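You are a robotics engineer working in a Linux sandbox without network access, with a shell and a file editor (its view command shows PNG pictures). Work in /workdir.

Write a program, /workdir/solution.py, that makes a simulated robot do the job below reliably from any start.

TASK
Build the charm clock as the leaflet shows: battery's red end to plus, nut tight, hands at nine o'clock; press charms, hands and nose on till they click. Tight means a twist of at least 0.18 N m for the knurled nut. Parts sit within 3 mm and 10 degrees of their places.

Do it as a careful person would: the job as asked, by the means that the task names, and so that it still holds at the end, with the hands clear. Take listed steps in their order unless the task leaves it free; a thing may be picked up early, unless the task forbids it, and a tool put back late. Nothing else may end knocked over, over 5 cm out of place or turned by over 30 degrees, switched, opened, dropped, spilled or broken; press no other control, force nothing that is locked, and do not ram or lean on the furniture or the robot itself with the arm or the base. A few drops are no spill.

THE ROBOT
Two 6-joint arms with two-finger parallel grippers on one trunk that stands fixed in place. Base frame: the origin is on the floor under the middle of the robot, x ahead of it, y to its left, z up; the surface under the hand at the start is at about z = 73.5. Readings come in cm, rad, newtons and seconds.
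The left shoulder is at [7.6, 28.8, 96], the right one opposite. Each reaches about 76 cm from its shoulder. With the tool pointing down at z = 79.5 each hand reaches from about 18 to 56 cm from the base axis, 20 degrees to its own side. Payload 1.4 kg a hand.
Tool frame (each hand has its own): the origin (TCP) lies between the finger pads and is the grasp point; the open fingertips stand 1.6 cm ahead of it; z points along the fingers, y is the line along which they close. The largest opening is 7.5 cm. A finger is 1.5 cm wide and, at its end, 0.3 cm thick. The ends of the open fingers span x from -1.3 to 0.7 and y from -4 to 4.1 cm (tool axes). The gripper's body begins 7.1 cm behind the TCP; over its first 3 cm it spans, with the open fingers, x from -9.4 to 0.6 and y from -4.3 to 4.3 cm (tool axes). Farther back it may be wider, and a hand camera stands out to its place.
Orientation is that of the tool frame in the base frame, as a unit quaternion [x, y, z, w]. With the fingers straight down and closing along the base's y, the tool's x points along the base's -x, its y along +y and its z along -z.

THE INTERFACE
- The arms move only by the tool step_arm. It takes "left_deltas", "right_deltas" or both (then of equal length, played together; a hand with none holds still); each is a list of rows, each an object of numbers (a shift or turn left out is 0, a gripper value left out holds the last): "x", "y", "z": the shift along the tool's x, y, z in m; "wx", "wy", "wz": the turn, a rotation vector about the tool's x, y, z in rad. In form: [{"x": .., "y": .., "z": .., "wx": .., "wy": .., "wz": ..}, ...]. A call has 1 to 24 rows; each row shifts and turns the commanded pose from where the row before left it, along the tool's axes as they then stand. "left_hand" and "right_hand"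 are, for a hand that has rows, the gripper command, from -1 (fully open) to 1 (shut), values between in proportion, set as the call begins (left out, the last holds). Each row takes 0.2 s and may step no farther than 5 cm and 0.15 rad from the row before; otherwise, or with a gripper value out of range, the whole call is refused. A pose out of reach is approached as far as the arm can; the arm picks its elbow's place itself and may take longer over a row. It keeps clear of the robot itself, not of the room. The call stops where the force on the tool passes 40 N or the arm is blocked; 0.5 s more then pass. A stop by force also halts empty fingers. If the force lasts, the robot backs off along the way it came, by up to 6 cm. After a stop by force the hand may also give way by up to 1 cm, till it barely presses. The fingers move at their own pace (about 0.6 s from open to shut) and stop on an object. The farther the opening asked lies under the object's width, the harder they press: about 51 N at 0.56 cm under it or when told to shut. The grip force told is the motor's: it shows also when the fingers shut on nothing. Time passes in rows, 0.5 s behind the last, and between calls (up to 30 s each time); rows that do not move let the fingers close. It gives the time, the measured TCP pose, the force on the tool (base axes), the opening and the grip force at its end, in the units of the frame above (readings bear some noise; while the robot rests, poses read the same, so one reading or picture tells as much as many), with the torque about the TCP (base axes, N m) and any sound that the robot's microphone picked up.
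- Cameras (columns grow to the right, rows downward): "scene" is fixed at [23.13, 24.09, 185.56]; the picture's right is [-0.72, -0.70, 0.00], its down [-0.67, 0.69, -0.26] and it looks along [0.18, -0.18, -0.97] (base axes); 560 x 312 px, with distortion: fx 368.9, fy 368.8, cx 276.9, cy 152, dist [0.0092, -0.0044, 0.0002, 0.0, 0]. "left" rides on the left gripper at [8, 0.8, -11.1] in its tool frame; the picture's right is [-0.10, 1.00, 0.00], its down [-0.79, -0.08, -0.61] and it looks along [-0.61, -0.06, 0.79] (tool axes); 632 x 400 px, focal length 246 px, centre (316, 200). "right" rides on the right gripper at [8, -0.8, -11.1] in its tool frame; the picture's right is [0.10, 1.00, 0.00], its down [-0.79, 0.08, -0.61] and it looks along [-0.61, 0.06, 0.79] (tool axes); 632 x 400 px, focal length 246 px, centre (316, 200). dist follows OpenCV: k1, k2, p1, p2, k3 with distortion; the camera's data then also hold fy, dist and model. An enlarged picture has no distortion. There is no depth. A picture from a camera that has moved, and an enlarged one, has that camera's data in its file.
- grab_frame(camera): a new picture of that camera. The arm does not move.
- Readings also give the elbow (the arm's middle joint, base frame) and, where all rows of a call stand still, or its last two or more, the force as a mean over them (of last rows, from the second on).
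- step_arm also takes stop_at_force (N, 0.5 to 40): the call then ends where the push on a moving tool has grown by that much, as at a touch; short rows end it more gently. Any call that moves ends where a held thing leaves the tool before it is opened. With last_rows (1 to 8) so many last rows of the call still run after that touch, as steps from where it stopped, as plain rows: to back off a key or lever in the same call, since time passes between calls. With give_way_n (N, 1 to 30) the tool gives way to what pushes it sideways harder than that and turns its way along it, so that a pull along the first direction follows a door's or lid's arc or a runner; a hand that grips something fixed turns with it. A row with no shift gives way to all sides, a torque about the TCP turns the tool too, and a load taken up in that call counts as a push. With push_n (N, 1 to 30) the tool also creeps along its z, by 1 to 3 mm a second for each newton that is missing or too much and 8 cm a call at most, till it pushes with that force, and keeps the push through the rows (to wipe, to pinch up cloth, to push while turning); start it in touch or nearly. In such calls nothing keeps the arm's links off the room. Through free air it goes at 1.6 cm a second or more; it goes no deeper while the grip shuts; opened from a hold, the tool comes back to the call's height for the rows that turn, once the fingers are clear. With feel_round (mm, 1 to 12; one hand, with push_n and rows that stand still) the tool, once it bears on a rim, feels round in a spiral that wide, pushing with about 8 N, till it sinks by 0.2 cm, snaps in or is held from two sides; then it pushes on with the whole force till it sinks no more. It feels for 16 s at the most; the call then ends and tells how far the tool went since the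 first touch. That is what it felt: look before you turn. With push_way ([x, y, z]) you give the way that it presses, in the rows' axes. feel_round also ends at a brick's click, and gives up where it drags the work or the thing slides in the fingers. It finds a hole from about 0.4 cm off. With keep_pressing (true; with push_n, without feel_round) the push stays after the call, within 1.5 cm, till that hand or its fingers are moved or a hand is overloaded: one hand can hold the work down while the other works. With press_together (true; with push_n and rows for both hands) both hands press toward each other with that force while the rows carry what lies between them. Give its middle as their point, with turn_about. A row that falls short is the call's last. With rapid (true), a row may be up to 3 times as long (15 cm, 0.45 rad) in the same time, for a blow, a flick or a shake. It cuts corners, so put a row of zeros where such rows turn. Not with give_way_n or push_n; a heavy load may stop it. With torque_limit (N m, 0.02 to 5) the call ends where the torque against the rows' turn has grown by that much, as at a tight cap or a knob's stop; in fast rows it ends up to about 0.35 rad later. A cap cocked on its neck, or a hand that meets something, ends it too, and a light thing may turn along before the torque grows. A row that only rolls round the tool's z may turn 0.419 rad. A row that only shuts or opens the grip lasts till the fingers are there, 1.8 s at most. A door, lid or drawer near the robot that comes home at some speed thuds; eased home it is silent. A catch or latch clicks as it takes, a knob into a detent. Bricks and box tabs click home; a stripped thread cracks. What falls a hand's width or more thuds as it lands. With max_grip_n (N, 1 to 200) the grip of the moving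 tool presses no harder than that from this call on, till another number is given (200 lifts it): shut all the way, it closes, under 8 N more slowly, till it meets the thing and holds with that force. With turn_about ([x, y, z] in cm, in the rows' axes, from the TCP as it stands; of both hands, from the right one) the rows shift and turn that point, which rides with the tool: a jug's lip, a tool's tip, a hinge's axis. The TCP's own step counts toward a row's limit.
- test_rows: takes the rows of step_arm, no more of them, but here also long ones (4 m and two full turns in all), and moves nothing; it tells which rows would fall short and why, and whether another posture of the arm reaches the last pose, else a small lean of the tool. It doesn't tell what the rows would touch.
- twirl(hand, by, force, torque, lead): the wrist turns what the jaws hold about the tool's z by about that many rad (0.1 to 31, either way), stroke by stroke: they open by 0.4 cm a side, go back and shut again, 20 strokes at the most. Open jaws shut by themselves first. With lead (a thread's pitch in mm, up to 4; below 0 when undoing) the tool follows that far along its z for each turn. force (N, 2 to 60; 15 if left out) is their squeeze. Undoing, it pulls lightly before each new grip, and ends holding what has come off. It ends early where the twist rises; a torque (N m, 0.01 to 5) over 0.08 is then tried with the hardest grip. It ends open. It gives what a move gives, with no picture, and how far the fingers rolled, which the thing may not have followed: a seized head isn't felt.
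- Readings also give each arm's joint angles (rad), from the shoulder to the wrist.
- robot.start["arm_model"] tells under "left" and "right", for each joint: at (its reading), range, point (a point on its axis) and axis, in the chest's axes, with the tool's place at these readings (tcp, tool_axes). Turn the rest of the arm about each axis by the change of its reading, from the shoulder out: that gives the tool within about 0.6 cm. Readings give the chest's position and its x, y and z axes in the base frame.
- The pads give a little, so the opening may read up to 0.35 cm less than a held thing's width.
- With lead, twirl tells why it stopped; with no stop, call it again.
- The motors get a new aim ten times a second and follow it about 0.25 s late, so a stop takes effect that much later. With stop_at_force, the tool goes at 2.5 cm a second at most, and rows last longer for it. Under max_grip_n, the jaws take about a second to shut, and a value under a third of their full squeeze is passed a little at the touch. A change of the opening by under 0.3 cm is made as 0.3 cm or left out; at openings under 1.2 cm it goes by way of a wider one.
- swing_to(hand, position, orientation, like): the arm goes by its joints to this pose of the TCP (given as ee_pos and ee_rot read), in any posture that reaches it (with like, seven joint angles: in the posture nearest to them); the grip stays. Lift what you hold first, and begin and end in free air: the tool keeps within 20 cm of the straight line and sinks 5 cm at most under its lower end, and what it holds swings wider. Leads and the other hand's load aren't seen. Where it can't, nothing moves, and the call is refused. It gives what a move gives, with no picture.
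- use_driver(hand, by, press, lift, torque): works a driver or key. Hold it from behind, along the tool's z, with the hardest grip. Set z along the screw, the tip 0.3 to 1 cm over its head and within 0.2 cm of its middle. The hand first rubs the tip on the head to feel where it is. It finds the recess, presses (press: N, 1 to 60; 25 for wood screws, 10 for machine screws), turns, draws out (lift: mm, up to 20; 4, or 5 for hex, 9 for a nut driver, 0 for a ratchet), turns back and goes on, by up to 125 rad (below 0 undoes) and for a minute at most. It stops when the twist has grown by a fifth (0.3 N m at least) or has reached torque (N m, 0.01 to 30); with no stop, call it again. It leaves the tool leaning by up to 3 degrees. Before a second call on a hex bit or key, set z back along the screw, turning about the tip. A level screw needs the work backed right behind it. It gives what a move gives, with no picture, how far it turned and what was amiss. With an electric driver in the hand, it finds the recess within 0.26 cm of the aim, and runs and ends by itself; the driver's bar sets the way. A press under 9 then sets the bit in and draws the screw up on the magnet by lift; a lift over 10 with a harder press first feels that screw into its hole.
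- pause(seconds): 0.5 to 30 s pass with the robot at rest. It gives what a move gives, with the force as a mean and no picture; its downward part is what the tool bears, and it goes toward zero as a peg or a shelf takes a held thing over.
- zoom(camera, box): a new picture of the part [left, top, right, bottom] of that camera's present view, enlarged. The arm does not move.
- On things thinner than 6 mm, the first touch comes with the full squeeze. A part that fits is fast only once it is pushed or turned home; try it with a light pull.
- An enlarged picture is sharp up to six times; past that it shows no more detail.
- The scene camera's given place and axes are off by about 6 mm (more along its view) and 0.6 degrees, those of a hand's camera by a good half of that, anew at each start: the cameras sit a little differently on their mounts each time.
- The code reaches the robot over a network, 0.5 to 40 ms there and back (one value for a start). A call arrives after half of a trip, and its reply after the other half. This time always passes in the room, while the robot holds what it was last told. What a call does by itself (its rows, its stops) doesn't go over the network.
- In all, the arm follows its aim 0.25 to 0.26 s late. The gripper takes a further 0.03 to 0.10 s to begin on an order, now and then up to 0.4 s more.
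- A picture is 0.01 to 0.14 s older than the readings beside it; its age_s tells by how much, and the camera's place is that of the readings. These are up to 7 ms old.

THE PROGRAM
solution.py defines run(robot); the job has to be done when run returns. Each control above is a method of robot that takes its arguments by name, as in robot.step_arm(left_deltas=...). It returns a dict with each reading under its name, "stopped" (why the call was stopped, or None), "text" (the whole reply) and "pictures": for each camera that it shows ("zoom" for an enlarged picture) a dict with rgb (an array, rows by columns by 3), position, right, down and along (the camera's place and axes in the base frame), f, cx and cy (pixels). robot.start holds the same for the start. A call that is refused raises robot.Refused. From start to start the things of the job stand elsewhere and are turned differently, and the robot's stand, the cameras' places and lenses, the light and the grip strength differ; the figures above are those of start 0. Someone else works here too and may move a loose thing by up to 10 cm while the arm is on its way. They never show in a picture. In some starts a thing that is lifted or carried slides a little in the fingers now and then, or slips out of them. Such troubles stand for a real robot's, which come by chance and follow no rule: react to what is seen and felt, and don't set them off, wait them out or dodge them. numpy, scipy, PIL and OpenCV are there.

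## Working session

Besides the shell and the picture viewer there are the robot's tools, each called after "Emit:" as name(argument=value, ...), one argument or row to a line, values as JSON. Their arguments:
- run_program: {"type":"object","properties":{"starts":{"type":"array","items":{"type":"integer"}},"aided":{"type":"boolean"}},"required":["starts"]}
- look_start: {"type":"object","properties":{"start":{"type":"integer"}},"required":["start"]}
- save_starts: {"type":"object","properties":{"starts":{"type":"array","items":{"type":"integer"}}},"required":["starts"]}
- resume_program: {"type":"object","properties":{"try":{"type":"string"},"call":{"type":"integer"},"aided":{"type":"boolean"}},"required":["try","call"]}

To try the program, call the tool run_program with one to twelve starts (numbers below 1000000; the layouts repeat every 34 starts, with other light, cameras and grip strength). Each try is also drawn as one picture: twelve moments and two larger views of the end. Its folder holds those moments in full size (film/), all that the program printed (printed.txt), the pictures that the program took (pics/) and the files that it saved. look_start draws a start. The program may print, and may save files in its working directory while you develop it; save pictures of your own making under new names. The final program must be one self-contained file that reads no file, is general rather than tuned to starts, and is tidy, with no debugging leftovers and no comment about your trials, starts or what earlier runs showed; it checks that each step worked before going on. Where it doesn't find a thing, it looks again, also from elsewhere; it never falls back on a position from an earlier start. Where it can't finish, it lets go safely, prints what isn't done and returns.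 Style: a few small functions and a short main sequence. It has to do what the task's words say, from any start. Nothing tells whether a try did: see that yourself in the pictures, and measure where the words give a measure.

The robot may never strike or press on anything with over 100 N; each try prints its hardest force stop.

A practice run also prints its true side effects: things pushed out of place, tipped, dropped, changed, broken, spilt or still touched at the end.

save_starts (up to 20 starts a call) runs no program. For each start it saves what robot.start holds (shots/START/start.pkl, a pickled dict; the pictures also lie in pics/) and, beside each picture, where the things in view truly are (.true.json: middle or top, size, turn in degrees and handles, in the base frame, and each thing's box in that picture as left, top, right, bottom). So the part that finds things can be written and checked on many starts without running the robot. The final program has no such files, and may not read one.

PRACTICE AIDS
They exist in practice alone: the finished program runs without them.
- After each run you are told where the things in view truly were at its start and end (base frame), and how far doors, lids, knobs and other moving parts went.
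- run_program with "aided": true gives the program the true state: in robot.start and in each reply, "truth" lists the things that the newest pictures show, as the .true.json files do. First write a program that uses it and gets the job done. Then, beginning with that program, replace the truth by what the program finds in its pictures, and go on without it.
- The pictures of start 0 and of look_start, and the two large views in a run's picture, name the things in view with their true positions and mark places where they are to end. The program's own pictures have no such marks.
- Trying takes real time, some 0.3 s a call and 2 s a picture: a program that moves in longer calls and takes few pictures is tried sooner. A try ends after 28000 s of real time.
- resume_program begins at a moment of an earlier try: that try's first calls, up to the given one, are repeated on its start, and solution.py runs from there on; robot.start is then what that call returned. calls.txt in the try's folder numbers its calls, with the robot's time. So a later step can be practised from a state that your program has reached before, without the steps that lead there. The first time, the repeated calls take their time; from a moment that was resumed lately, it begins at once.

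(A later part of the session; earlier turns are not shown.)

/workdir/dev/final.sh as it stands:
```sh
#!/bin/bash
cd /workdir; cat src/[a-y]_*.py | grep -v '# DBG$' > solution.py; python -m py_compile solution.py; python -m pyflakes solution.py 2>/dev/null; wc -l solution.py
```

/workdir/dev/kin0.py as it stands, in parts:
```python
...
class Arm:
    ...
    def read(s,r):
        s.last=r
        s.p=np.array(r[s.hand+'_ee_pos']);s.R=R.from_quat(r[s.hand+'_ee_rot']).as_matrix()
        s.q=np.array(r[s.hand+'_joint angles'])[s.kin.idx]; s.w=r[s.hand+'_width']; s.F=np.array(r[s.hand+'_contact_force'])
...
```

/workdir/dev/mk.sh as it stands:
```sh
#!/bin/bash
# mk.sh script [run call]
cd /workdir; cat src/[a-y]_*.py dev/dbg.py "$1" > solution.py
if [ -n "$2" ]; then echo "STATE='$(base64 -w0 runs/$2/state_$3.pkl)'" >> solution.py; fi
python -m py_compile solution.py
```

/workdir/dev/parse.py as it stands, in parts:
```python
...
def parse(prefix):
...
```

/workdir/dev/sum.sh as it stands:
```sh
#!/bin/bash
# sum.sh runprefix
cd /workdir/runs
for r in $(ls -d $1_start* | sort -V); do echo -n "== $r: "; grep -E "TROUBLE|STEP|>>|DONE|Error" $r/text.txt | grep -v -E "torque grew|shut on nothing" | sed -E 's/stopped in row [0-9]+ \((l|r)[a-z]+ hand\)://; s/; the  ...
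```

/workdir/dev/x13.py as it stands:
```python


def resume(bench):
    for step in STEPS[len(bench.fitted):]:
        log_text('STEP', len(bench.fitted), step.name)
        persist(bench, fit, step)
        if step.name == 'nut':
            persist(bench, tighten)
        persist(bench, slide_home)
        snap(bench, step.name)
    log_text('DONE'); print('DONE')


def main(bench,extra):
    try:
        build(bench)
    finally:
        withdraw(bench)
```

Emit:
resume_program(
  try="037_start39",
  call=981,
  aided=true,
)

```text
start 39: the program ran to its end; ended at 2615 s after 495 calls; force stops 0; side effects: none; picture: runs/041_start39/film.png
truly, at the start (base frame, cm): bear face dial middle [44.0, 30.6, 74.3], turned 159.0 degrees; clock battery middle [69.5, 20.6, 74.2], turned 121.0 degrees; knurled nut middle [64.4, 6.7, 73.9], turned 28.0 degrees; red bear charm middle [38.7, -12.3, 74.0], turned -77.0 degrees; pink heart charm middle [45.3, -12.7, 74.0], turned -82.0 degrees; gold star charm middle [54.7, -19.0, 74.0], turned -149.0 degrees; yellow bear charm middle [56.4, -41.7, 74.0], turned 11.0 degrees; gold star charm middle [37.1, -29.8, 74.0], turned -123.0 degrees; pink heart charm middle [49.0, -22.3, 74.0], turned -74.0 degrees; blue bear charm middle [32.7, -10.4, 74.0], turned -104.0 degrees; pink heart charm middle [41.5, -18.8, 74.0], turned -95.0 degrees; gold star charm middle [37.4, -24.5, 74.0], turned -72.0 degrees; green bear charm middle [54.6, -9.5, 74.0], turned -9.0 degrees; gold star charm middle [41.1, -35.2, 74.0], turned 153.0 degrees; pink heart charm middle [49.8, -13.0, 74.0], turned -95.0 degrees; hour hand middle [63.9, -11.8, 73.9], turned 64.0 degrees
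truly, at the end (base frame, cm): bear face dial middle [49.9, 7.4, 77.4], turned -90.0 degrees; knurled nut middle [49.9, 7.3, 78.7], turned -143.0 degrees; red bear charm middle [58.3, 7.4, 77.8], turned -90.0 degrees; pink heart charm middle [57.0, 11.5, 77.8], turned -89.0 degrees; gold star charm middle [54.2, 14.6, 77.8], turned -90.0 degrees; yellow bear charm middle [50.0, -0.9, 77.8], turned -90.0 degrees; gold star charm middle [45.6, 0.1, 77.8], turned 127.0 degrees; pink heart charm middle [42.6, 3.2, 77.8], turned -90.0 degrees; blue bear charm middle [41.7, 7.4, 77.8], turned -91.0 degrees; pink heart charm middle [42.6, 11.5, 77.8], turned -90.0 degrees; gold star charm middle [45.8, 14.4, 77.8], turned -162.0 degrees; green bear charm middle [50.0, 15.7, 77.8], turned -90.0 degrees; gold star charm middle [54.2, 0.2, 77.8], turned -91.0 degrees; pink heart charm middle [57.0, 3.2, 77.8], turned -89.0 degrees; hour hand middle [49.9, 9.1, 79.8], turned -90.0 degrees; minute hand middle [52.6, 7.3, 80.8], turned -90.0 degrees
DONE
```

```bash
cd /workdir; dev/sum.sh 041; cp -r src src_042; dev/mk.sh dev/x13.py && echo ok
```

```text
== 041_start39: [981]sta {[1099] TROUBLE no star is to be seen within reach} {[1216] TROUBLE no star is to be seen within reach} [1318]hou [1376]min [1432]nos {[1474] DONE} 
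ok
```

Emit:
run_program(
  starts=[84,85,86,87,102,103,104,105,106,107,108,112],
  aided=true,
)

```text
start 84: the program ran to its end; ended at 2014 s after 1086 calls; force stops 0; side effects: none; picture: runs/042_start84/film.png
truly, at the start (base frame, cm): bear face dial middle [32.4, 37.7, 74.3], turned 89.0 degrees; clock battery middle [55.9, 26.4, 74.2], turned -109.0 degrees; knurled nut middle [63.5, -1.0, 73.9], turned -119.0 degrees; red bear charm middle [29.6, -10.3, 74.0], turned 101.0 degrees; pink heart charm middle [32.1, 3.7, 74.0], turned -102.0 degrees; gold star charm middle [50.7, -10.1, 74.0], turned 43.0 degrees; yellow bear charm middle [29.0, -20.3, 74.0], turned 91.0 degrees; gold star charm middle [36.4, -25.8, 74.0], turned 116.0 degrees; pink heart charm middle [51.0, -17.8, 74.0], turned -93.0 degrees; blue bear charm middle [37.7, -10.5, 74.0], turned 79.0 degrees; pink heart charm middle [45.0, -15.7, 74.0], turned -93.0 degrees; gold star charm middle [39.7, -16.8, 74.0], turned 21.0 degrees; green bear charm middle [49.9, -3.3, 74.0], turned -94.0 degrees; gold star charm middle [51.6, -32.8, 74.0], turned 177.0 degrees; pink heart charm middle [44.0, -8.9, 74.0], turned -113.0 degrees; hour hand middle [64.8, -9.9, 73.9], turned -93.0 degrees
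truly, at the end (base frame, cm): bear face dial middle [45.7, 9.9, 77.4], turned -91.0 degrees; clock battery middle [40.0, 10.0, 75.4], turned -92.0 degrees; knurled nut middle [45.6, 9.9, 78.7], turned -112.0 degrees; red bear charm middle [54.0, 9.7, 77.8], turned -91.0 degrees; pink heart charm middle [52.8, 13.9, 77.8], turned -90.0 degrees; gold star charm middle [50.0, 17.0, 77.8], turned -91.0 degrees; yellow bear charm middle [45.6, 1.6, 77.8], turned -90.0 degrees; gold star charm middle [41.4, 2.6, 77.8], turned -162.0 degrees; pink heart charm middle [38.3, 5.8, 77.8], turned -91.0 degrees; blue bear charm middle [37.4, 10.0, 77.8], turned -91.0 degrees; pink heart charm middle [38.4, 14.1, 77.8], turned -93.0 degrees; gold star charm middle [41.6, 17.0, 77.8], turned -164.0 degrees; green bear charm middle [45.9, 18.2, 77.8], turned -91.0 degrees; gold star charm middle [49.8, 2.6, 77.8], turned -90.0 degrees; pink heart charm middle [52.7, 5.6, 77.8], turned -90.0 degrees; hour hand middle [45.7, 11.6, 79.8], turned -91.0 degrees
DONE

start 85: the program ran to its end; ended at 2012 s after 1108 calls; force stops 0; side effects: none; picture: runs/042_start85/film.png
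truly, at the start (base frame, cm): bear face dial middle [45.0, 33.2, 74.3], turned -39.0 degrees; clock battery middle [66.5, 14.5, 74.2], turned 98.0 degrees; knurled nut middle [65.3, 3.5, 73.9], turned -5.0 degrees; red bear charm middle [48.9, -28.9, 74.0], turned -73.0 degrees; pink heart charm middle [44.9, -14.9, 74.0], turned -68.0 degrees; gold star charm middle [55.8, -17.6, 74.0], turned -63.0 degrees; yellow bear charm middle [31.2, -39.4, 74.0], turned -36.0 degrees; gold star charm middle [35.2, -33.9, 74.0], turned -170.0 degrees; pink heart charm middle [44.0, -24.2, 74.0], turned -72.0 degrees; blue bear charm middle [34.4, -10.4, 74.0], turned -47.0 degrees; pink heart charm middle [59.6, -8.9, 74.0], turned -68.0 degrees; gold star charm middle [49.2, -20.3, 74.0], turned -164.0 degrees; green bear charm middle [65.2, -6.5, 74.0], turned 160.0 degrees; gold star charm middle [55.0, -30.6, 74.0], turned 73.0 degrees; pink heart charm middle [51.3, -12.4, 74.0], turned -115.0 degrees; hour hand middle [66.4, -15.5, 73.9], turned 70.0 degrees
truly, at the end (base frame, cm): bear face dial middle [50.1, 5.4, 77.4], turned -93.0 degrees; clock battery middle [44.5, 5.8, 75.4], turned -93.0 degrees; knurled nut middle [50.1, 5.5, 78.7], turned 19.0 degrees; red bear charm middle [58.5, 4.9, 77.8], turned -94.0 degrees; pink heart charm middle [57.5, 9.1, 77.8], turned -92.0 degrees; gold star charm middle [46.5, 12.9, 77.8], turned -93.0 degrees; yellow bear charm middle [49.7, -2.9, 77.8], turned -93.0 degrees; gold star charm middle [54.7, 12.2, 77.8], turned -165.0 degrees; pink heart charm middle [42.6, 1.7, 77.8], turned -95.0 degrees; blue bear charm middle [41.9, 5.9, 77.8], turned -93.0 degrees; pink heart charm middle [43.1, 10.0, 77.8], turned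 -93.0 degrees; gold star charm middle [45.7, -1.5, 77.8], turned -93.0 degrees; green bear charm middle [50.7, 13.7, 77.8], turned -93.0 degrees; gold star charm middle [53.8, -2.1, 77.8], turned -165.0 degrees; pink heart charm middle [57.0, 0.9, 77.8], turned -95.0 degrees; hour hand middle [50.2, 7.2, 79.8], turned -93.0 degrees
DONE

start 86: the program ran to its end; ended at 1902 s after 1053 calls; force stops 0; side effects: none; picture: runs/042_start86/film.png
truly, at the start (base frame, cm): bear face dial middle [53.6, 29.9, 74.3], turned -112.0 degrees; clock battery middle [61.2, 6.6, 74.2], turned -43.0 degrees; knurled nut middle [62.8, 1.0, 73.9], turned 4.0 degrees; red bear charm middle [38.5, -22.4, 74.0], turned -105.0 degrees; pink heart charm middle [31.5, -7.6, 74.0], turned -56.0 degrees; gold star charm middle [51.4, -20.1, 74.0], turned -106.0 degrees; yellow bear charm middle [24.4, -18.4, 74.0], turned 27.0 degrees; gold star charm middle [27.3, -29.2, 74.0], turned 134.0 degrees; pink heart charm middle [44.0, -29.7, 74.0], turned -83.0 degrees; blue bear charm middle [30.5, -19.8, 74.0], turned -90.0 degrees; pink heart charm middle [35.8, -14.5, 74.0], turned -124.0 degrees; gold star charm middle [35.1, -32.5, 74.0], turned -64.0 degrees; green bear charm middle [51.3, -14.6, 74.0], turned -88.0 degrees; gold star charm middle [42.1, -40.2, 74.0], turned 64.0 degrees; pink heart charm middle [41.4, -14.7, 74.0], turned -97.0 degrees; hour hand middle [63.6, -4.6, 73.9], turned -9.0 degrees
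truly, at the end (base frame, cm): bear face dial middle [46.1, -0.1, 77.4], turned -91.0 degrees; knurled nut middle [46.1, 0.0, 78.7], turned 57.0 degrees; red bear charm middle [54.4, -0.1, 77.8], turned -90.0 degrees; pink heart charm middle [53.1, -4.3, 77.8], turned -92.0 degrees; gold star charm middle [50.3, -7.3, 77.8], turned -91.0 degrees; yellow bear charm middle [46.1, -8.3, 77.8], turned -90.0 degrees; gold star charm middle [50.4, 7.1, 77.8], turned -91.0 degrees; pink heart charm middle [38.8, 4.2, 77.8], turned -91.0 degrees; blue bear charm middle [37.8, 0.0, 77.8], turned -91.0 degrees; pink heart charm middle [53.2, 4.0, 77.8], turned -88.0 degrees; gold star charm middle [42.0, -7.2, 77.8], turned -91.0 degrees; green bear charm middle [46.2, 8.2, 77.8], turned -91.0 degrees; gold star charm middle [41.8, 7.1, 77.8], turned 126.0 degrees; pink heart charm middle [38.7, -4.1, 77.8], turned -90.0 degrees; hour hand middle [46.1, 1.7, 79.8], turned -91.0 degrees; minute hand middle [48.8, 0.0, 80.8], turned -90.0 degrees
DONE

start 87: the program ran to its end; ended at 1893 s after 1025 calls; force stops 0; side effects: none; picture: runs/042_start87/film.png
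truly, at the start (base frame, cm): bear face dial middle [41.7, 34.9, 74.3], turned -96.0 degrees; clock battery middle [65.6, 16.3, 74.2], turned -153.0 degrees; knurled nut middle [58.9, 8.5, 73.9], turned -142.0 degrees; red bear charm middle [32.2, -7.3, 74.0], turned 77.0 degrees; pink heart charm middle [32.7, 2.6, 74.0], turned -67.0 degrees; gold star charm middle [62.2, -0.1, 74.0], turned -127.0 degrees; yellow bear charm middle [25.9, -20.4, 74.0], turned -37.0 degrees; gold star charm middle [39.5, -29.8, 74.0], turned -90.0 degrees; pink heart charm middle [61.6, -14.1, 74.0], turned -113.0 degrees; blue bear charm middle [40.0, -14.1, 74.0], turned 96.0 degrees; pink heart charm middle [45.8, -15.2, 74.0], turned -108.0 degrees; gold star charm middle [42.5, -8.9, 74.0], turned -95.0 degrees; green bear charm middle [51.6, -3.6, 74.0], turned -100.0 degrees; gold star charm middle [53.2, -18.7, 74.0], turned 104.0 degrees; pink heart charm middle [37.5, -3.5, 74.0], turned -93.0 degrees; hour hand middle [56.6, -8.0, 73.9], turned 175.0 degrees
truly, at the end (base frame, cm): bear face dial middle [45.5, 10.0, 77.4], turned -91.0 degrees; clock battery middle [39.9, 10.0, 75.4], turned -91.0 degrees; knurled nut middle [45.5, 9.9, 78.7], turned 108.0 degrees; red bear charm middle [53.9, 9.8, 77.8], turned -91.0 degrees; pink heart charm middle [52.5, 5.7, 77.8], turned -89.0 degrees; gold star charm middle [41.5, 17.1, 77.8], turned -164.0 degrees; yellow bear charm middle [45.4, 1.7, 77.8], turned -90.0 degrees; gold star charm middle [41.3, 3.0, 77.8], turned -19.0 degrees; pink heart charm middle [38.3, 14.2, 77.8], turned -91.0 degrees; blue bear charm middle [37.3, 10.1, 77.8], turned -92.0 degrees; pink heart charm middle [38.2, 5.9, 77.8], turned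 -91.0 degrees; gold star charm middle [49.9, 17.1, 77.8], turned -91.0 degrees; green bear charm middle [45.7, 18.3, 77.8], turned -91.0 degrees; gold star charm middle [49.4, 2.6, 77.8], turned 125.0 degrees; pink heart charm middle [52.7, 14.0, 77.8], turned -91.0 degrees; hour hand middle [45.5, 11.7, 79.8], turned -91.0 degrees
DONE

start 102: the program ran to its end; ended at 1807 s after 1013 calls; force stops 0; side effects: none; picture: runs/042_start102/film.png
truly, at the start (base frame, cm): bear face dial middle [50.0, 30.9, 74.3], turned 17.0 degrees; clock battery middle [59.3, 7.2, 74.2], turned 167.0 degrees; knurled nut middle [61.0, -7.0, 73.9], turned -95.0 degrees; red bear charm middle [37.0, -28.5, 74.0], turned -106.0 degrees; pink heart charm middle [31.0, -3.9, 74.0], turned -55.0 degrees; gold star charm middle [63.7, -17.3, 74.0], turned -113.0 degrees; yellow bear charm middle [44.7, -45.6, 74.0], turned 15.0 degrees; gold star charm middle [31.7, -35.4, 74.0], turned -55.0 degrees; pink heart charm middle [47.1, -29.4, 74.0], turned -62.0 degrees; blue bear charm middle [27.3, -14.8, 74.0], turned -23.0 degrees; pink heart charm middle [41.0, -21.0, 74.0], turned -95.0 degrees; gold star charm middle [31.2, -29.7, 74.0], turned 100.0 degrees; green bear charm middle [50.9, -13.5, 74.0], turned -71.0 degrees; gold star charm middle [53.3, -36.4, 74.0], turned -90.0 degrees; pink heart charm middle [42.0, -13.2, 74.0], turned -116.0 degrees; hour hand middle [47.1, -21.0, 73.9], turned -83.0 degrees
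truly, at the end (base frame, cm): bear face dial middle [45.4, -0.1, 77.4], turned -90.0 degrees; clock battery middle [39.8, 0.0, 75.4], turned -91.0 degrees; knurled nut middle [45.4, 0.0, 78.7], turned 166.0 degrees; red bear charm middle [53.8, -0.1, 77.8], turned -91.0 degrees; pink heart charm middle [52.5, 4.1, 77.8], turned -89.0 degrees; gold star charm middle [41.4, 7.2, 77.8], turned -90.0 degrees; yellow bear charm middle [45.5, -8.4, 77.8], turned -90.0 degrees; gold star charm middle [41.4, -7.2, 77.8], turned -90.0 degrees; pink heart charm middle [38.1, -4.2, 77.8], turned -93.0 degrees; blue bear charm middle [37.2, 0.0, 77.8], turned -91.0 degrees; pink heart charm middle [52.5, -4.2, 77.8], turned -89.0 degrees; gold star charm middle [49.6, -7.1, 77.8], turned -18.0 degrees; green bear charm middle [45.5, 8.2, 77.8], turned -90.0 degrees; gold star charm middle [49.7, 7.1, 77.8], turned -91.0 degrees; pink heart charm middle [38.2, 4.1, 77.8], turned -91.0 degrees; hour hand middle [45.5, 1.7, 79.8], turned -90.0 degrees
DONE

start 103: the program ran to its end; ended at 1937 s after 1069 calls; force stops 0; side effects: none; picture: runs/042_start103/film.png
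truly, at the start (base frame, cm): bear face dial middle [46.5, 41.1, 74.3], turned -49.0 degrees; clock battery middle [70.0, 21.7, 74.2], turned -96.0 degrees; knurled nut middle [68.9, 11.7, 73.9], turned 171.0 degrees; red bear charm middle [44.0, -22.5, 74.0], turned -108.0 degrees; pink heart charm middle [43.5, -4.9, 74.0], turned -89.0 degrees; gold star charm middle [48.8, -4.9, 74.0], turned -90.0 degrees; yellow bear charm middle [35.8, -29.7, 74.0], turned -76.0 degrees; gold star charm middle [38.0, -15.2, 74.0], turned -177.0 degrees; pink heart charm middle [49.7, -19.5, 74.0], turned -104.0 degrees; blue bear charm middle [32.2, -1.2, 74.0], turned 17.0 degrees; pink heart charm middle [51.2, -10.9, 74.0], turned -90.0 degrees; gold star charm middle [45.0, -11.1, 74.0], turned -171.0 degrees; green bear charm middle [57.4, -5.8, 74.0], turned -115.0 degrees; gold star charm middle [51.1, -25.6, 74.0], turned -53.0 degrees; pink heart charm middle [38.3, -3.0, 74.0], turned -127.0 degrees; hour hand middle [66.9, -5.8, 73.9], turned -173.0 degrees
truly, at the end (base frame, cm): bear face dial middle [50.5, 9.8, 77.4], turned -91.0 degrees; clock battery middle [44.9, 10.0, 75.4], turned -91.0 degrees; knurled nut middle [50.5, 9.8, 78.7], turned -127.0 degrees; red bear charm middle [58.9, 9.6, 77.8], turned -92.0 degrees; pink heart charm middle [57.7, 13.8, 77.8], turned -90.0 degrees; gold star charm middle [55.0, 16.9, 77.8], turned -91.0 degrees; yellow bear charm middle [50.4, 1.5, 77.8], turned -91.0 degrees; gold star charm middle [46.4, 17.0, 77.8], turned 125.0 degrees; pink heart charm middle [43.3, 14.1, 77.8], turned -91.0 degrees; blue bear charm middle [42.3, 10.0, 77.8], turned -91.0 degrees; pink heart charm middle [43.2, 5.8, 77.8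], turned -92.0 degrees; gold star charm middle [54.7, 2.5, 77.8], turned -91.0 degrees; green bear charm middle [50.8, 18.1, 77.8], turned -91.0 degrees; gold star charm middle [46.3, 2.8, 77.8], turned -19.0 degrees; pink heart charm middle [57.5, 5.5, 77.8], turned -90.0 degrees; hour hand middle [50.6, 11.6, 79.8], turned -92.0 degrees
DONE

start 104: the program ran to its end; ended at 2183 s after 1235 calls; force stops 0; side effects: none; picture: runs/042_start104/film.png
truly, at the start (base frame, cm): bear face dial middle [37.5, 33.0, 74.3], turned 82.0 degrees; clock battery middle [60.6, 19.0, 74.2], turned -11.0 degrees; knurled nut middle [64.6, -6.8, 73.9], turned -180.0 degrees; red bear charm middle [41.1, -27.7, 74.0], turned 65.0 degrees; pink heart charm middle [30.1, -0.5, 74.0], turned -112.0 degrees; gold star charm middle [45.1, -21.8, 74.0], turned 161.0 degrees; yellow bear charm middle [35.8, -40.2, 74.0], turned 141.0 degrees; gold star charm middle [42.0, -38.7, 74.0], turned 84.0 degrees; pink heart charm middle [55.1, -26.3, 74.0], turned -85.0 degrees; blue bear charm middle [33.2, -11.7, 74.0], turned 18.0 degrees; pink heart charm middle [38.9, -20.2, 74.0], turned -99.0 degrees; gold star charm middle [28.9, -25.9, 74.0], turned 68.0 degrees; green bear charm middle [52.7, -12.2, 74.0], turned -88.0 degrees; gold star charm middle [51.8, -36.5, 74.0], turned -98.0 degrees; pink heart charm middle [38.5, -9.2, 74.0], turned -123.0 degrees; hour hand middle [52.4, -21.5, 73.9], turned 176.0 degrees
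truly, at the end (base frame, cm): bear face dial middle [45.6, 5.1, 77.4], turned -91.0 degrees; clock battery middle [39.9, 5.2, 75.4], turned -91.0 degrees; knurled nut middle [45.5, 5.1, 78.7], turned 80.0 degrees; red bear charm middle [54.0, 5.0, 77.8], turned -91.0 degrees; pink heart charm middle [52.8, 9.2, 77.8], turned -91.0 degrees; gold star charm middle [41.5, -2.0, 77.8], turned -91.0 degrees; yellow bear charm middle [45.5, -3.2, 77.8], turned -90.0 degrees; gold star charm middle [41.4, 12.3, 77.8], turned 125.0 degrees; pink heart charm middle [38.4, 9.4, 77.8], turned -91.0 degrees; blue bear charm middle [37.4, 5.3, 77.8], turned -90.0 degrees; pink heart charm middle [38.2, 1.1, 77.8], turned -92.0 degrees; gold star charm middle [49.7, 12.3, 77.8], turned 54.0 degrees; green bear charm middle [45.8, 13.4, 77.8], turned -91.0 degrees; gold star charm middle [49.7, -2.0, 77.8], turned -19.0 degrees; pink heart charm middle [52.6, 0.9, 77.8], turned -92.0 degrees; hour hand middle [45.6, 6.8, 79.8], turned -91.0 degrees
DONE

start 105: the program ran to its end; ended at 1835 s after 992 calls; force stops 0; side effects: none; picture: runs/042_start105/film.png
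truly, at the start (base frame, cm): bear face dial middle [39.1, 40.4, 74.3], turned 64.0 degrees; clock battery middle [62.7, 23.2, 74.2], turned -101.0 degrees; knurled nut middle [60.8, 6.6, 73.9], turned 164.0 degrees; red bear charm middle [42.0, -23.1, 74.0], turned 114.0 degrees; pink heart charm middle [33.2, 3.0, 74.0], turned -98.0 degrees; gold star charm middle [38.5, -4.2, 74.0], turned -87.0 degrees; yellow bear charm middle [22.5, -22.2, 74.0], turned 41.0 degrees; gold star charm middle [32.8, -29.1, 74.0], turned -158.0 degrees; pink heart charm middle [47.8, -24.1, 74.0], turned -92.0 degrees; blue bear charm middle [28.7, -2.2, 74.0], turned -97.0 degrees; pink heart charm middle [40.1, -12.1, 74.0], turned -78.0 degrees; gold star charm middle [45.3, -8.9, 74.0], turned -114.0 degrees; green bear charm middle [58.8, -5.4, 74.0], turned -74.0 degrees; gold star charm middle [46.9, -31.5, 74.0], turned 112.0 degrees; pink heart charm middle [53.7, -3.3, 74.0], turned -121.0 degrees; hour hand middle [67.1, -9.2, 73.9], turned -98.0 degrees
truly, at the end (base frame, cm): bear face dial middle [45.5, 9.9, 77.4], turned -90.0 degrees; clock battery middle [39.9, 9.9, 75.4], turned -89.0 degrees; knurled nut middle [45.5, 9.9, 78.7], turned 65.0 degrees; red bear charm middle [53.8, 9.9, 77.8], turned -90.0 degrees; pink heart charm middle [52.5, 14.1, 77.8], turned -90.0 degrees; gold star charm middle [49.6, 17.2, 77.8], turned -18.0 degrees; yellow bear charm middle [45.6, 1.6, 77.8], turned -90.0 degrees; gold star charm middle [49.8, 2.7, 77.8], turned -90.0 degrees; pink heart charm middle [38.2, 5.7, 77.8], turned -90.0 degrees; blue bear charm middle [37.2, 9.8, 77.8], turned -90.0 degrees; pink heart charm middle [52.6, 5.8, 77.8], turned -91.0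 degrees; gold star charm middle [41.3, 16.9, 77.8], turned -162.0 degrees; green bear charm middle [45.5, 18.2, 77.8], turned -90.0 degrees; gold star charm middle [41.4, 2.5, 77.8], turned -162.0 degrees; pink heart charm middle [38.1, 14.0, 77.8], turned -90.0 degrees; hour hand middle [45.5, 11.6, 79.8], turned -90.0 degrees
DONE

start 106: the program ran to its end; ended at 2027 s after 1162 calls; force stops 0; side effects: none; picture: runs/042_start106/film.png
truly, at the start (base frame, cm): bear face dial middle [43.1, 31.3, 74.3], turned -33.0 degrees; clock battery middle [64.2, 29.3, 74.2], turned 135.0 degrees; knurled nut middle [63.8, 7.8, 73.9], turned -104.0 degrees; red bear charm middle [28.8, -12.3, 74.0], turned 109.0 degrees; pink heart charm middle [33.9, -9.0, 74.0], turned -85.0 degrees; gold star charm middle [40.8, -10.8, 74.0], turned 8.0 degrees; yellow bear charm middle [29.7, -32.1, 74.0], turned 60.0 degrees; gold star charm middle [35.9, -33.5, 74.0], turned 118.0 degrees; pink heart charm middle [49.3, -28.0, 74.0], turned -123.0 degrees; blue bear charm middle [39.7, -21.0, 74.0], turned -71.0 degrees; pink heart charm middle [47.5, -20.0, 74.0], turned -104.0 degrees; gold star charm middle [43.4, -27.5, 74.0], turned 79.0 degrees; green bear charm middle [53.9, -12.2, 74.0], turned -74.0 degrees; gold star charm middle [53.0, -21.2, 74.0], turned -78.0 degrees; pink heart charm middle [31.2, 1.5, 74.0], turned -74.0 degrees; hour hand middle [48.3, -6.8, 73.9], turned 176.0 degrees
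truly, at the end (base frame, cm): bear face dial middle [46.0, 4.9, 77.4], turned -92.0 degrees; clock battery middle [40.4, 5.1, 75.4], turned -91.0 degrees; knurled nut middle [46.0, 4.9, 78.7], turned -130.0 degrees; red bear charm middle [54.4, 4.7, 77.8], turned -92.0 degrees; pink heart charm middle [53.2, 8.9, 77.8], turned -91.0 degrees; gold star charm middle [50.4, 12.1, 77.8], turned -19.0 degrees; yellow bear charm middle [45.8, -3.4, 77.8], turned -92.0 degrees; gold star charm middle [42.1, 12.1, 77.8], turned -163.0 degrees; pink heart charm middle [38.8, 9.3, 77.8], turned -92.0 degrees; blue bear charm middle [37.8, 5.1, 77.8], turned -92.0 degrees; pink heart charm middle [38.6, 1.0, 77.8], turned -92.0 degrees; gold star charm middle [41.5, -2.1, 77.8], turned 53.0 degrees; green bear charm middle [46.3, 13.2, 77.8], turned -91.0 degrees; gold star charm middle [50.0, -2.3, 77.8], turned -19.0 degrees; pink heart charm middle [53.0, 0.6, 77.8], turned -91.0 degrees; hour hand middle [46.0, 6.7, 79.8], turned -92.0 degrees
DONE

start 107: the program ran to its end; ended at 2124 s after 1210 calls; force stops 0; side effects: none; picture: runs/042_start107/film.png
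truly, at the start (base frame, cm): bear face dial middle [44.0, 30.6, 74.3], turned 159.0 degrees; clock battery middle [69.5, 20.6, 74.2], turned 121.0 degrees; knurled nut middle [64.4, 6.7, 73.9], turned 28.0 degrees; red bear charm middle [38.7, -12.3, 74.0], turned -77.0 degrees; pink heart charm middle [45.3, -12.7, 74.0], turned -82.0 degrees; gold star charm middle [54.7, -19.0, 74.0], turned -149.0 degrees; yellow bear charm middle [56.4, -41.7, 74.0], turned 11.0 degrees; gold star charm middle [37.1, -29.8, 74.0], turned -123.0 degrees; pink heart charm middle [49.0, -22.3, 74.0], turned -74.0 degrees; blue bear charm middle [32.7, -10.4, 74.0], turned -104.0 degrees; pink heart charm middle [41.5, -18.8, 74.0], turned -95.0 degrees; gold star charm middle [37.4, -24.5, 74.0], turned -72.0 degrees; green bear charm middle [54.6, -9.5, 74.0], turned -9.0 degrees; gold star charm middle [41.1, -35.2, 74.0], turned 153.0 degrees; pink heart charm middle [49.8, -13.0, 74.0], turned -95.0 degrees; hour hand middle [63.9, -11.8, 73.9], turned 64.0 degrees
truly, at the end (base frame, cm): bear face dial middle [50.8, 4.8, 77.4], turned -91.0 degrees; clock battery middle [45.2, 4.9, 75.5], turned -90.0 degrees; knurled nut middle [50.8, 4.8, 78.7], turned 6.0 degrees; red bear charm middle [59.2, 4.6, 77.8], turned -91.0 degrees; pink heart charm middle [58.0, 8.8, 77.8], turned -90.0 degrees; gold star charm middle [54.8, -2.6, 77.8], turned -163.0 degrees; yellow bear charm middle [50.7, -3.5, 77.8], turned -91.0 degrees; gold star charm middle [46.9, 12.0, 77.8], turned -91.0 degrees; pink heart charm middle [43.6, 9.1, 77.8], turned -91.0 degrees; blue bear charm middle [42.6, 4.9, 77.8], turned -91.0 degrees; pink heart charm middle [43.4, 0.8, 77.8], turned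 -91.0 degrees; gold star charm middle [55.1, 12.0, 77.8], turned -19.0 degrees; green bear charm middle [51.0, 13.1, 77.8], turned -91.0 degrees; gold star charm middle [46.6, -2.3, 77.8], turned -91.0 degrees; pink heart charm middle [57.8, 0.5, 77.8], turned -92.0 degrees; hour hand middle [50.8, 6.5, 79.8], turned -91.0 degrees
DONE

start 108: the program ran to its end; ended at 2304 s after 1277 calls; force stops 0; side effects: none; picture: runs/042_start108/film.png
truly, at the start (base frame, cm): bear face dial middle [51.1, 36.4, 74.3], turned -6.0 degrees; clock battery middle [57.8, 14.8, 74.2], turned -92.0 degrees; knurled nut middle [67.6, 1.9, 73.9], turned 70.0 degrees; red bear charm middle [39.9, -26.8, 74.0], turned -73.0 degrees; pink heart charm middle [39.0, -10.2, 74.0], turned -57.0 degrees; gold star charm middle [55.8, -8.4, 74.0], turned -96.0 degrees; yellow bear charm middle [24.1, -25.7, 74.0], turned 122.0 degrees; gold star charm middle [39.3, -38.5, 74.0], turned -101.0 degrees; pink heart charm middle [53.2, -26.6, 74.0], turned -66.0 degrees; blue bear charm middle [21.7, -2.3, 74.0], turned -152.0 degrees; pink heart charm middle [46.6, -19.4, 74.0], turned -83.0 degrees; gold star charm middle [30.8, -26.2, 74.0], turned -46.0 degrees; green bear charm middle [62.3, 0.5, 74.0], turned -163.0 degrees; gold star charm middle [56.4, -33.5, 74.0], turned 25.0 degrees; pink heart charm middle [43.7, -13.3, 74.0], turned -80.0 degrees; hour hand middle [61.7, -5.8, 73.9], turned 97.0 degrees
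truly, at the end (base frame, cm): bear face dial middle [46.0, 4.9, 77.4], turned -92.0 degrees; clock battery middle [40.4, 5.1, 75.5], turned -92.0 degrees; knurled nut middle [46.0, 4.9, 78.7], turned -44.0 degrees; red bear charm middle [54.4, 4.6, 77.8], turned -92.0 degrees; pink heart charm middle [53.2, 8.8, 77.8], turned -91.0 degrees; gold star charm middle [42.1, 12.0, 77.8], turned -164.0 degrees; yellow bear charm middle [45.9, -3.4, 77.8], turned -91.0 degrees; gold star charm middle [50.3, 12.0, 77.8], turned 52.0 degrees; pink heart charm middle [38.9, 9.2, 77.8], turned -91.0 degrees; blue bear charm middle [37.8, 5.1, 77.8], turned -92.0 degrees; pink heart charm middle [38.6, 0.9, 77.8], turned -93.0 degrees; gold star charm middle [41.7, -2.3, 77.8], turned -164.0 degrees; green bear charm middle [46.3, 13.2, 77.8], turned -92.0 degrees; gold star charm middle [50.1, -2.4, 77.8], turned -90.0 degrees; pink heart charm middle [53.0, 0.5, 77.8], turned -92.0 degrees; hour hand middle [46.0, 6.7, 79.8], turned -91.0 degrees
DONE

start 112: the program ran to its end; ended at 2271 s after 1263 calls; force stops 0; side effects: none; picture: runs/042_start112/film.png
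truly, at the start (base frame, cm): bear face dial middle [29.9, 36.4, 74.3], turned 115.0 degrees; clock battery middle [58.2, 24.6, 74.2], turned 118.0 degrees; knurled nut middle [64.7, 18.5, 73.9], turned 148.0 degrees; red bear charm middle [30.9, -13.3, 74.0], turned 90.0 degrees; pink heart charm middle [37.1, -8.6, 74.0], turned -121.0 degrees; gold star charm middle [62.4, -2.6, 74.0], turned 153.0 degrees; yellow bear charm middle [30.3, -27.2, 74.0], turned 56.0 degrees; gold star charm middle [38.0, -29.7, 74.0], turned -63.0 degrees; pink heart charm middle [52.3, -18.0, 74.0], turned -84.0 degrees; blue bear charm middle [31.0, -3.9, 74.0], turned -63.0 degrees; pink heart charm middle [41.8, -13.4, 74.0], turned -94.0 degrees; gold star charm middle [44.9, -24.4, 74.0], turned 161.0 degrees; green bear charm middle [62.1, 6.6, 74.0], turned -78.0 degrees; gold star charm middle [48.1, -32.7, 74.0], turned 57.0 degrees; pink heart charm middle [49.0, -3.5, 74.0], turned -65.0 degrees; hour hand middle [54.3, -11.5, 73.9], turned 173.0 degrees
truly, at the end (base frame, cm): bear face dial middle [45.9, 9.8, 77.4], turned -93.0 degrees; clock battery middle [40.3, 10.1, 75.4], turned -93.0 degrees; knurled nut middle [45.9, 9.8, 78.7], turned 39.0 degrees; red bear charm middle [54.2, 9.4, 77.8], turned -94.0 degrees; pink heart charm middle [53.2, 13.6, 77.8], turned -91.0 degrees; gold star charm middle [41.9, 17.3, 77.8], turned 52.0 degrees; yellow bear charm middle [45.6, 1.5, 77.8], turned -93.0 degrees; gold star charm middle [49.8, 2.4, 77.8], turned -93.0 degrees; pink heart charm middle [38.4, 6.0, 77.8], turned -94.0 degrees; blue bear charm middle [37.6, 10.2, 77.8], turned -92.0 degrees; pink heart charm middle [52.8, 5.3, 77.8], turned -92.0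 degrees; gold star charm middle [50.5, 16.8, 77.8], turned -92.0 degrees; green bear charm middle [46.3, 18.1, 77.8], turned -93.0 degrees; gold star charm middle [41.2, 2.8, 77.8], turned 124.0 degrees; pink heart charm middle [38.8, 14.3, 77.8], turned -93.0 degrees; hour hand middle [46.0, 11.6, 79.8], turned -93.0 degrees
DONE
```

```bash
cd /workdir; dev/sum.sh 042 | cut -c1-600; grep -h -E "truth" runs/042_start*/text.txt | grep -v -E "^\[[0-9]+\] truth \[\]" | wc -l; for r in runs/042_start*; do tail -8 $r/text.txt | grep truth | cut -c1-200; done
```

```text
== 042_start84: [84]bat [111]dia [141]nut [349]gre [410]blu [457]yel [510]red [571]hea [598]hea [648]hea [720]hea [747]sta [804]sta [831]sta [858]sta [921]hou [971]min [1046]nos {[1084] DONE} 
== 042_start85: {[113] >> the held thing left the tool} [136]bat [182]dia [219]nut [434]gre [517]blu [554]yel [585]red [633]hea [658]hea [684]hea [712]hea [772]sta [816]sta [852]sta [878]sta [935]hou [985]min [1082]nos {[1107] DONE} 
== 042_start86: [109]bat [154]dia [195]nut [392]gre [455]blu [504]yel [569]red [602]hea [634]hea [685]hea [711]hea [738]sta [789]sta [839]sta [866]sta [897]hou [965]min [1019]nos {[1052] DONE} 
== 042_start87: [100]bat [145]dia [183]nut [382]gre [427]blu [484]yel [526]red [572]hea [635]hea [666]hea [695]hea {[717] >> the arm was blocked} [723]sta [781]sta [808]sta [834]sta [895]hou [946]min [997]nos {[1024] DONE} 
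== 042_start102: [88]bat [132]dia [168]nut [369]gre [444]blu [483]yel [531]red [563]hea [597]hea [625]hea [677]hea [744]sta [781]sta [808]sta [839]sta [898]hou [927]min [984]nos {[1012] DONE} 
== 042_start103: [125]bat [167]dia [200]nut [379]gre [440]blu [478]yel [505]red [559]hea [609]hea [672]hea [701]hea [756]sta [784]sta [844]sta [886]sta [938]hou [990]min [1043]nos {[1068] DONE} 
== 042_start104: [90]bat {[102] >> the held thing left the tool} {[114] TROUBLE no battery is to be seen within reach} [244]dia [284]nut [510]gre [563]blu [621]yel [730]red [774]hea [805]hea [833]hea [862]hea [889]sta [971]sta [999]sta [1031]sta [1105]hou [1154]min [1183]nos {[1234] DONE} 
== 042_start105: [85]bat [132]dia {[144] >> the held thing left the tool} [178]nut [362]gre [415]blu [442]yel [493]red [550]hea [577]hea [628]hea [668]hea [725]sta [753]sta [780]sta [807]sta [843]hou [895]min [945]nos {[990] DONE} 
== 042_start106: [102]bat [152]dia [179]nut [397]gre [443]blu [471]yel [539]red [581]hea [613]hea [645]hea [722]hea [774]sta [834]sta [899]sta [973]sta [1010]hou [1044]min [1134]nos {[1160] DONE} 
== 042_start107: [116]bat [165]dia [205]nut [506]gre [573]blu [611]yel [659]red [709]hea [750]hea {[777] >> the arm was blocked} [783]hea [810]hea [841]sta [907]sta [935]sta [966]sta [1032]hou [1109]min [1184]nos {[1209] DONE} 
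== 042_start108: [108]bat [158]dia [206]nut [488]gre [518]blu [570]yel [613]red {[712] >> the held thing left the tool} [716]hea [765]hea [854]hea [906]hea [945]sta [1003]sta [1050]sta [1100]sta [1160]hou [1221]min [1251]nos {[1276] DONE} 
== 042_start112: {[109] >> the held thing left the tool} [118]bat [160]dia [190]nut [391]gre {[451] TROUBLE the green bear does not go on} [550]blu [580]yel [637]red [729]hea [760]hea [791]hea [844]hea [871]sta [932]sta [995]sta [1022]sta [1103]hou [1150]min [1200]nos {[1261] DONE} 
194
[1012] truth [] [45.35 -0.19 81.26] 164.57
[1068] truth [] [50.42  9.64 81.26] 178.53
[1234] truth [] [45.37  4.94 81.31] -1.42
[990] truth [] [45.18  9.88 81.25] 60.15
[1160] truth [] [46.18  4.78 81.24] -46.38
[1209] truth [] [50.77  4.65 81.31] -46.1
[1276] truth [] [46.05  4.79 81.24] 28.69
[1261] truth [] [45.99  9.77 81.22] 12.55
[1084] truth [] [45.57  9.73 81.25] 89.54
[1107] truth [] [50.47  5.56 81.29] 162.24
[1052] truth [([46.1, 0.0, 81.9], [81.2, 82.5], -1.0, 0)] [45.88 -0.16 81.27] 74.02
[1024] truth [] [45.27  9.69 81.24] -46.44
```

View /workdir/runs/042_start112/film.png

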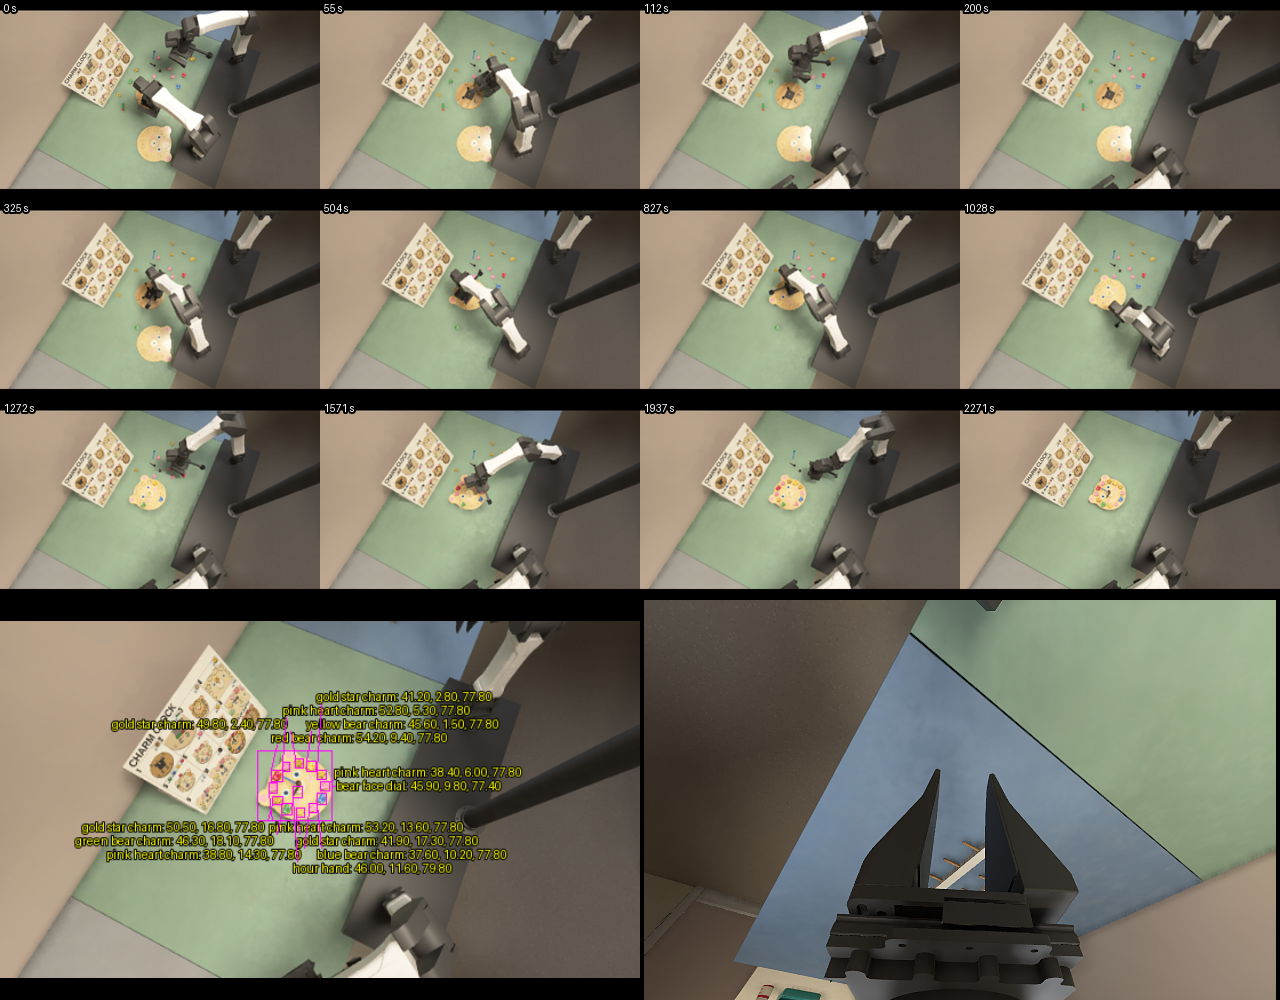

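```bash
cd /workdir; dev/final.sh; grep -n -E "DBG|log_text|tag\(|snap\(|report\(|truth|start [0-9]|open\(" solution.py | head; awk 'length>135' solution.py | wc -l; awk 'length>120' solution.py | wc -l; python - <<'E'
import ast,collections
src=open('/workdir/solution.py').read(); t=ast.parse(src)
names=collections.Counter(n.id for n in ast.walk(t) if isinstance(n,ast.Name))+collections.Counter(n.attr for n in ast.walk(t) if isinstance(n,ast.Attribute))
for n in ast.walk(t):
    if isinstance(n,(ast.FunctionDef,ast.ClassDef)) and names[n.name]==0 and not n.name.startswith('__'): print('unused',n.name)
for n in t.body:
    if isinstance(n,ast.Assign):
        for m in ast.walk(n.targets[0]):
            if isinstance(m,ast.Name) and names[m.id]<2: print('unused const',m.id)
for f in ast.walk(t):
    if isinstance(f,ast.FunctionDef):
        st={n.id for n in ast.walk(f) if isinstance(n,ast.Name) and isinstance(n.ctx,ast.Store)}|{a.arg for a in f.args.args}
        ld={n.id for n in ast.walk(f) if isinstance(n,ast.Name) and isinstance(n.ctx,ast.Load)}
        if st-ld-{'_','self'}: print(f.name,st-ld-{'_','self'})
        if f.end_lineno-f.lineno>28: print('long',f.name,f.end_lineno-f.lineno)
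import builtins
defined={n.id for n in ast.walk(t) if isinstance(n,ast.Name) and isinstance(n.ctx,ast.Store)}|{n.name for n in ast.walk(t) if isinstance(n,(ast.FunctionDef,ast.ClassDef))}|{a.arg for a in ast.walk(t) if isinstance(a,ast.arg)}|{(a.asname or a.name) for a in ast.walk(t) if isinstance(a,ast.alias)}|set(dir(builtins))|{'trouble'}
print('undefined',{n.id for n in ast.walk(t) if isinstance(n,ast.Name)}-defined)
E
tail -52 solution.py
```

```text
1765 solution.py
4
55
unused wrap
unused run
long match 34
long take_hold 29
long seat 37
undefined set()


# ---------------------------------------------------------------- the job

ATTEMPTS = 8


def persist(bench, action, *arguments):
    """Does something, and after a mishap sorts things out and tries again."""
    bench.tried = []
    for attempt in range(ATTEMPTS):
        try:
            if attempt:
                recover(bench)
            return action(bench, *arguments)
        except Exception:
            bench.tried += bench.tried[-1:]
            if attempt == ATTEMPTS - 1:
                raise


def build(bench):
    persist(bench, Bench.set_up)
    for step in STEPS[2:]:
        persist(bench, bring_near, step)
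    for step in STEPS:
        persist(bench, fit, step)
        if step.name == 'nut':
            persist(bench, tighten)
        persist(bench, slide_home)


def withdraw(bench):
    """Lets go of what is held and takes both hands out of the way."""
    set_aside(bench)
    for arm in bench.arms:
        arm.park()


def run(robot):
    bench = Bench(robot)
    try:
        build(bench)
        print('The clock is built.')
    except Exception as trouble:
        left = [step.name for step in STEPS[len(bench.fitted):]]
        print(f'Stopped, as {trouble}. Not done:', ', '.join(['tightening the nut'] * (not bench.tight) + left))
    for _ in range(ATTEMPTS):
        try:
            return withdraw(bench)
        except Exception as trouble:
            print(f'The hands are not clear yet, as {trouble}.')
```

```bash
cd /workdir; grep -B4 -A4 "arm was blocked" runs/042_start87/text.txt runs/042_start107/text.txt | cut -c1-260 | head -30; grep -A40 -m1 "STEP 3" runs/042_start112/text.txt | grep -E "route|gripped|held" | cut -c1-200; grep -E "^\[(4[0-9][0-9]|5[0-4][0-9])\]" runs/042_start112/text.txt | grep -E "route|gripped|held|MISS|press|TROUBLE" | cut -c1-170 | head -50
```

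```text
runs/042_start87/text.txt-[714]    touch [ 0.6 -0.2 -0.   0.2 -0.1  0.1] F [-1.6, -0.6, 11.3] 
runs/042_start87/text.txt-[715] clock 0.77 [ 0.01 -0.05 -0.18 -0.02 -0.04 -0.05] z -0.28
runs/042_start87/text.txt-[715]    MISS heart right aim [0. 0.] miss [ 0.26 -0.55  1.78] tips 0.5
runs/042_start87/text.txt-[716]    press 8 [-1.1, -1.7, 13.8] False
runs/042_start87/text.txt:[717]    >> stopped in row 9 (right hand): the arm was blocked; the commanded pose is now the measured one
runs/042_start87/text.txt-[717]    press 16 [0.1, -1.3, 5.5] True
runs/042_start87/text.txt-[722] clock 0.83 [-0.18  0.03  0.3   0.16  0.26  0.03] z 0.02
runs/042_start87/text.txt-[723] truth [([38.3, 14.3, 77.8], [77.2, 78.3], -91.0, 0)] [38.19 14.15 77.19] -91.3
runs/042_start87/text.txt-[723] SNAP heart
--
runs/042_start107/text.txt-[774] clock 0.85 [ 0.01  0.03  0.02  0.02 -0.04  0.2 ] z -0.0
runs/042_start107/text.txt-[774]    MISS heart right aim [0. 0.] miss [0.33 0.03 0.97] tips 0.75
runs/042_start107/text.txt-[775]    press 8 [0.1, 0.2, 5.4] False
runs/042_start107/text.txt-[776]    press 16 [2.7, 2.0, 13.2] False
runs/042_start107/text.txt:[777]    >> stopped in row 8 (right hand): the arm was blocked; the commanded pose is now the measured one
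runs/042_start107/text.txt-[777]    press 22 [-1.2, -1.5, 4.5] True
runs/042_start107/text.txt-[782] clock 0.89 [-0.05 -0.03  0.02  0.06 -0.02  0.03] z 0.01
runs/042_start107/text.txt-[783] truth [([57.7, 0.5, 77.8], [77.2, 78.3], -93.0, 0)] [57.77  0.41 77.19] -91.85
runs/042_start107/text.txt-[783] SNAP heart
[391] route green bear [44.04 32.81] 1.01 left final pitch 0.0 width 2.4
[400] gripped 2.19 2.4 [ 0.04 -0.07  0.08] 55.0
[401] held green bear [0.87] [ 0.01 -0.06 -0.04 -0.12  0.52  1.12] 2.19
[404] route green bear [44.09 32.78] 1.01 left final pitch 0.0 width 2.4
[412] gripped 2.19 2.4 [-0.05 -0.11  0.12] 53.2
[413] held green bear [0.87] [-0.02 -0.05  0.02 -0.1   0.48  1.37] 2.19
[418] held green bear [0.82] [ 0.03 -0.   -0.04 -0.4   0.    0.18] 2.19
[430] held green bear [0.83] [-0.01  0.    0.01 -0.2   0.1   0.22] 2.17
[442] held green bear [0.84] [-0.01 -0.    0.01 -0.1   0.22 -0.02] 2.17
[400] gripped 2.19 2.4 [ 0.04 -0.07  0.08] 55.0
[401] held green bear [0.87] [ 0.01 -0.06 -0.04 -0.12  0.52  1.12] 2.19
[404] route green bear [44.09 32.78] 1.01 left final pitch 0.0 width 2.4
[412] gripped 2.19 2.4 [-0.05 -0.11  0.12] 53.2
[413] held green bear [0.87] [-0.02 -0.05  0.02 -0.1   0.48  1.37] 2.19
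[418] held green bear [0.82] [ 0.03 -0.   -0.04 -0.4   0.    0.18] 2.19
[422]    MISS green bear left aim [0. 0.] miss [ 0.24 -0.36 -0.13] tips 0.68
[423]    press 8 [-0.6, -0.7, 11.8] False
[424]    press 16 [-0.4, -0.3, 18.1] False
[425]    press 22 [-0.3, 0.1, 24.3] False
[430] held green bear [0.83] [-0.01  0.    0.01 -0.2   0.1   0.22] 2.17
[434]    MISS green bear left aim [-0.12  0.18] miss [ 0.06 -0.72 -0.11] tips 0.66
[435]    press 8 [-0.6, -1.2, 11.1] False
[436]    press 16 [-0.1, -0.4, 18.5] False
[437]    press 22 [-1.4, 0.8, 23.8] False
[442] held green bear [0.84] [-0.01 -0.    0.01 -0.1   0.22 -0.02] 2.17
[446]    MISS green bear left aim [-0.15  0.54] miss [-0.54 -0.13  0.07] tips 0.65
[447]    press 8 [-0.7, -0.5, 10.1] False
[448]    press 16 [-0.5, -0.8, 18.6] False
[449]    press 22 [-1.6, 0.6, 24.5] False
[451] TROUBLE the green bear does not go on
[455] held green bear, face down [0.78] [ 0.02 -0.01 -0.05 -0.35  0.27  0.08] 2.17
[461] route green bear, face down [27.88 12.  ] 4.76 left [28. 12.] pitch -6.0 width 3.23
[469] gripped 3.12 3.23 [ 0.09 -0.11  0.01] 53.3
[470] held green bear, face down [0.84] [-0.01  0.03 -0.03  0.04  0.01  0.06] 3.12
[474] held green bear, face down [0.8] [ 0.   -0.   -0.04  0.04 -0.02 -0.31] 3.12
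[478] route green bear, face down [28.06 11.94] 3.72 left [28. 12.] pitch 48.0 width 3.23
[486] gripped 3.1 3.23 [ 0.13 -0.03  0.08] 54.1
[487] held green bear, face down [0.75] [ 0.03  0.06 -0.01  0.08 -0.1   2.01] 3.1
[490] held green bear, face down [0.69] [-0.01 -0.03  0.    0.06  0.15 -1.29] 3.08
[494] route green bear, on side 90 [27.6  11.48] 3.72 left [28. 12.] pitch 48.0 width 3.23
[502] gripped 3.14 3.23 [-0.13 -0.04 -0.07] 50.5
[503] held green bear, on side 90 [0.74] [-0.01 -0.   -0.    0.01 -0.09  0.8 ] 3.14
[506] held green bear, on side 90 [0.83] [ 0.01  0.07 -0.03 -0.43 -0.1  -1.05] 3.14
[510] route green bear [27.54 11.01] 0.93 left final pitch -6.0 width 3.17
[519] gripped 3.12 3.17 [ 0.02 -0.02  0.  ] 50.2
[520] held green bear [0.86] [ 0.   -0.01 -0.02 -0.28 -0.03  0.08] 3.12
[524] held green bear [0.74] [-0.   -0.    0.02  0.37  0.2   0.06] 3.12
[530]    MISS green bear left aim [0. 0.] miss [-2.92  1.52  3.17] tips 0.6
[535] held green bear [0.76] [ 0.    0.01 -0.01  0.19  0.03  0.02] 3.12
[542]    MISS green bear left aim [ 1.   -0.76] miss [-0.32 -0.28  1.12] tips 0.61
[543]    press 8 [0.7, 1.0, 13.8] False
[544]    press 16 [-0.3, 2.3, 20.9] True
```

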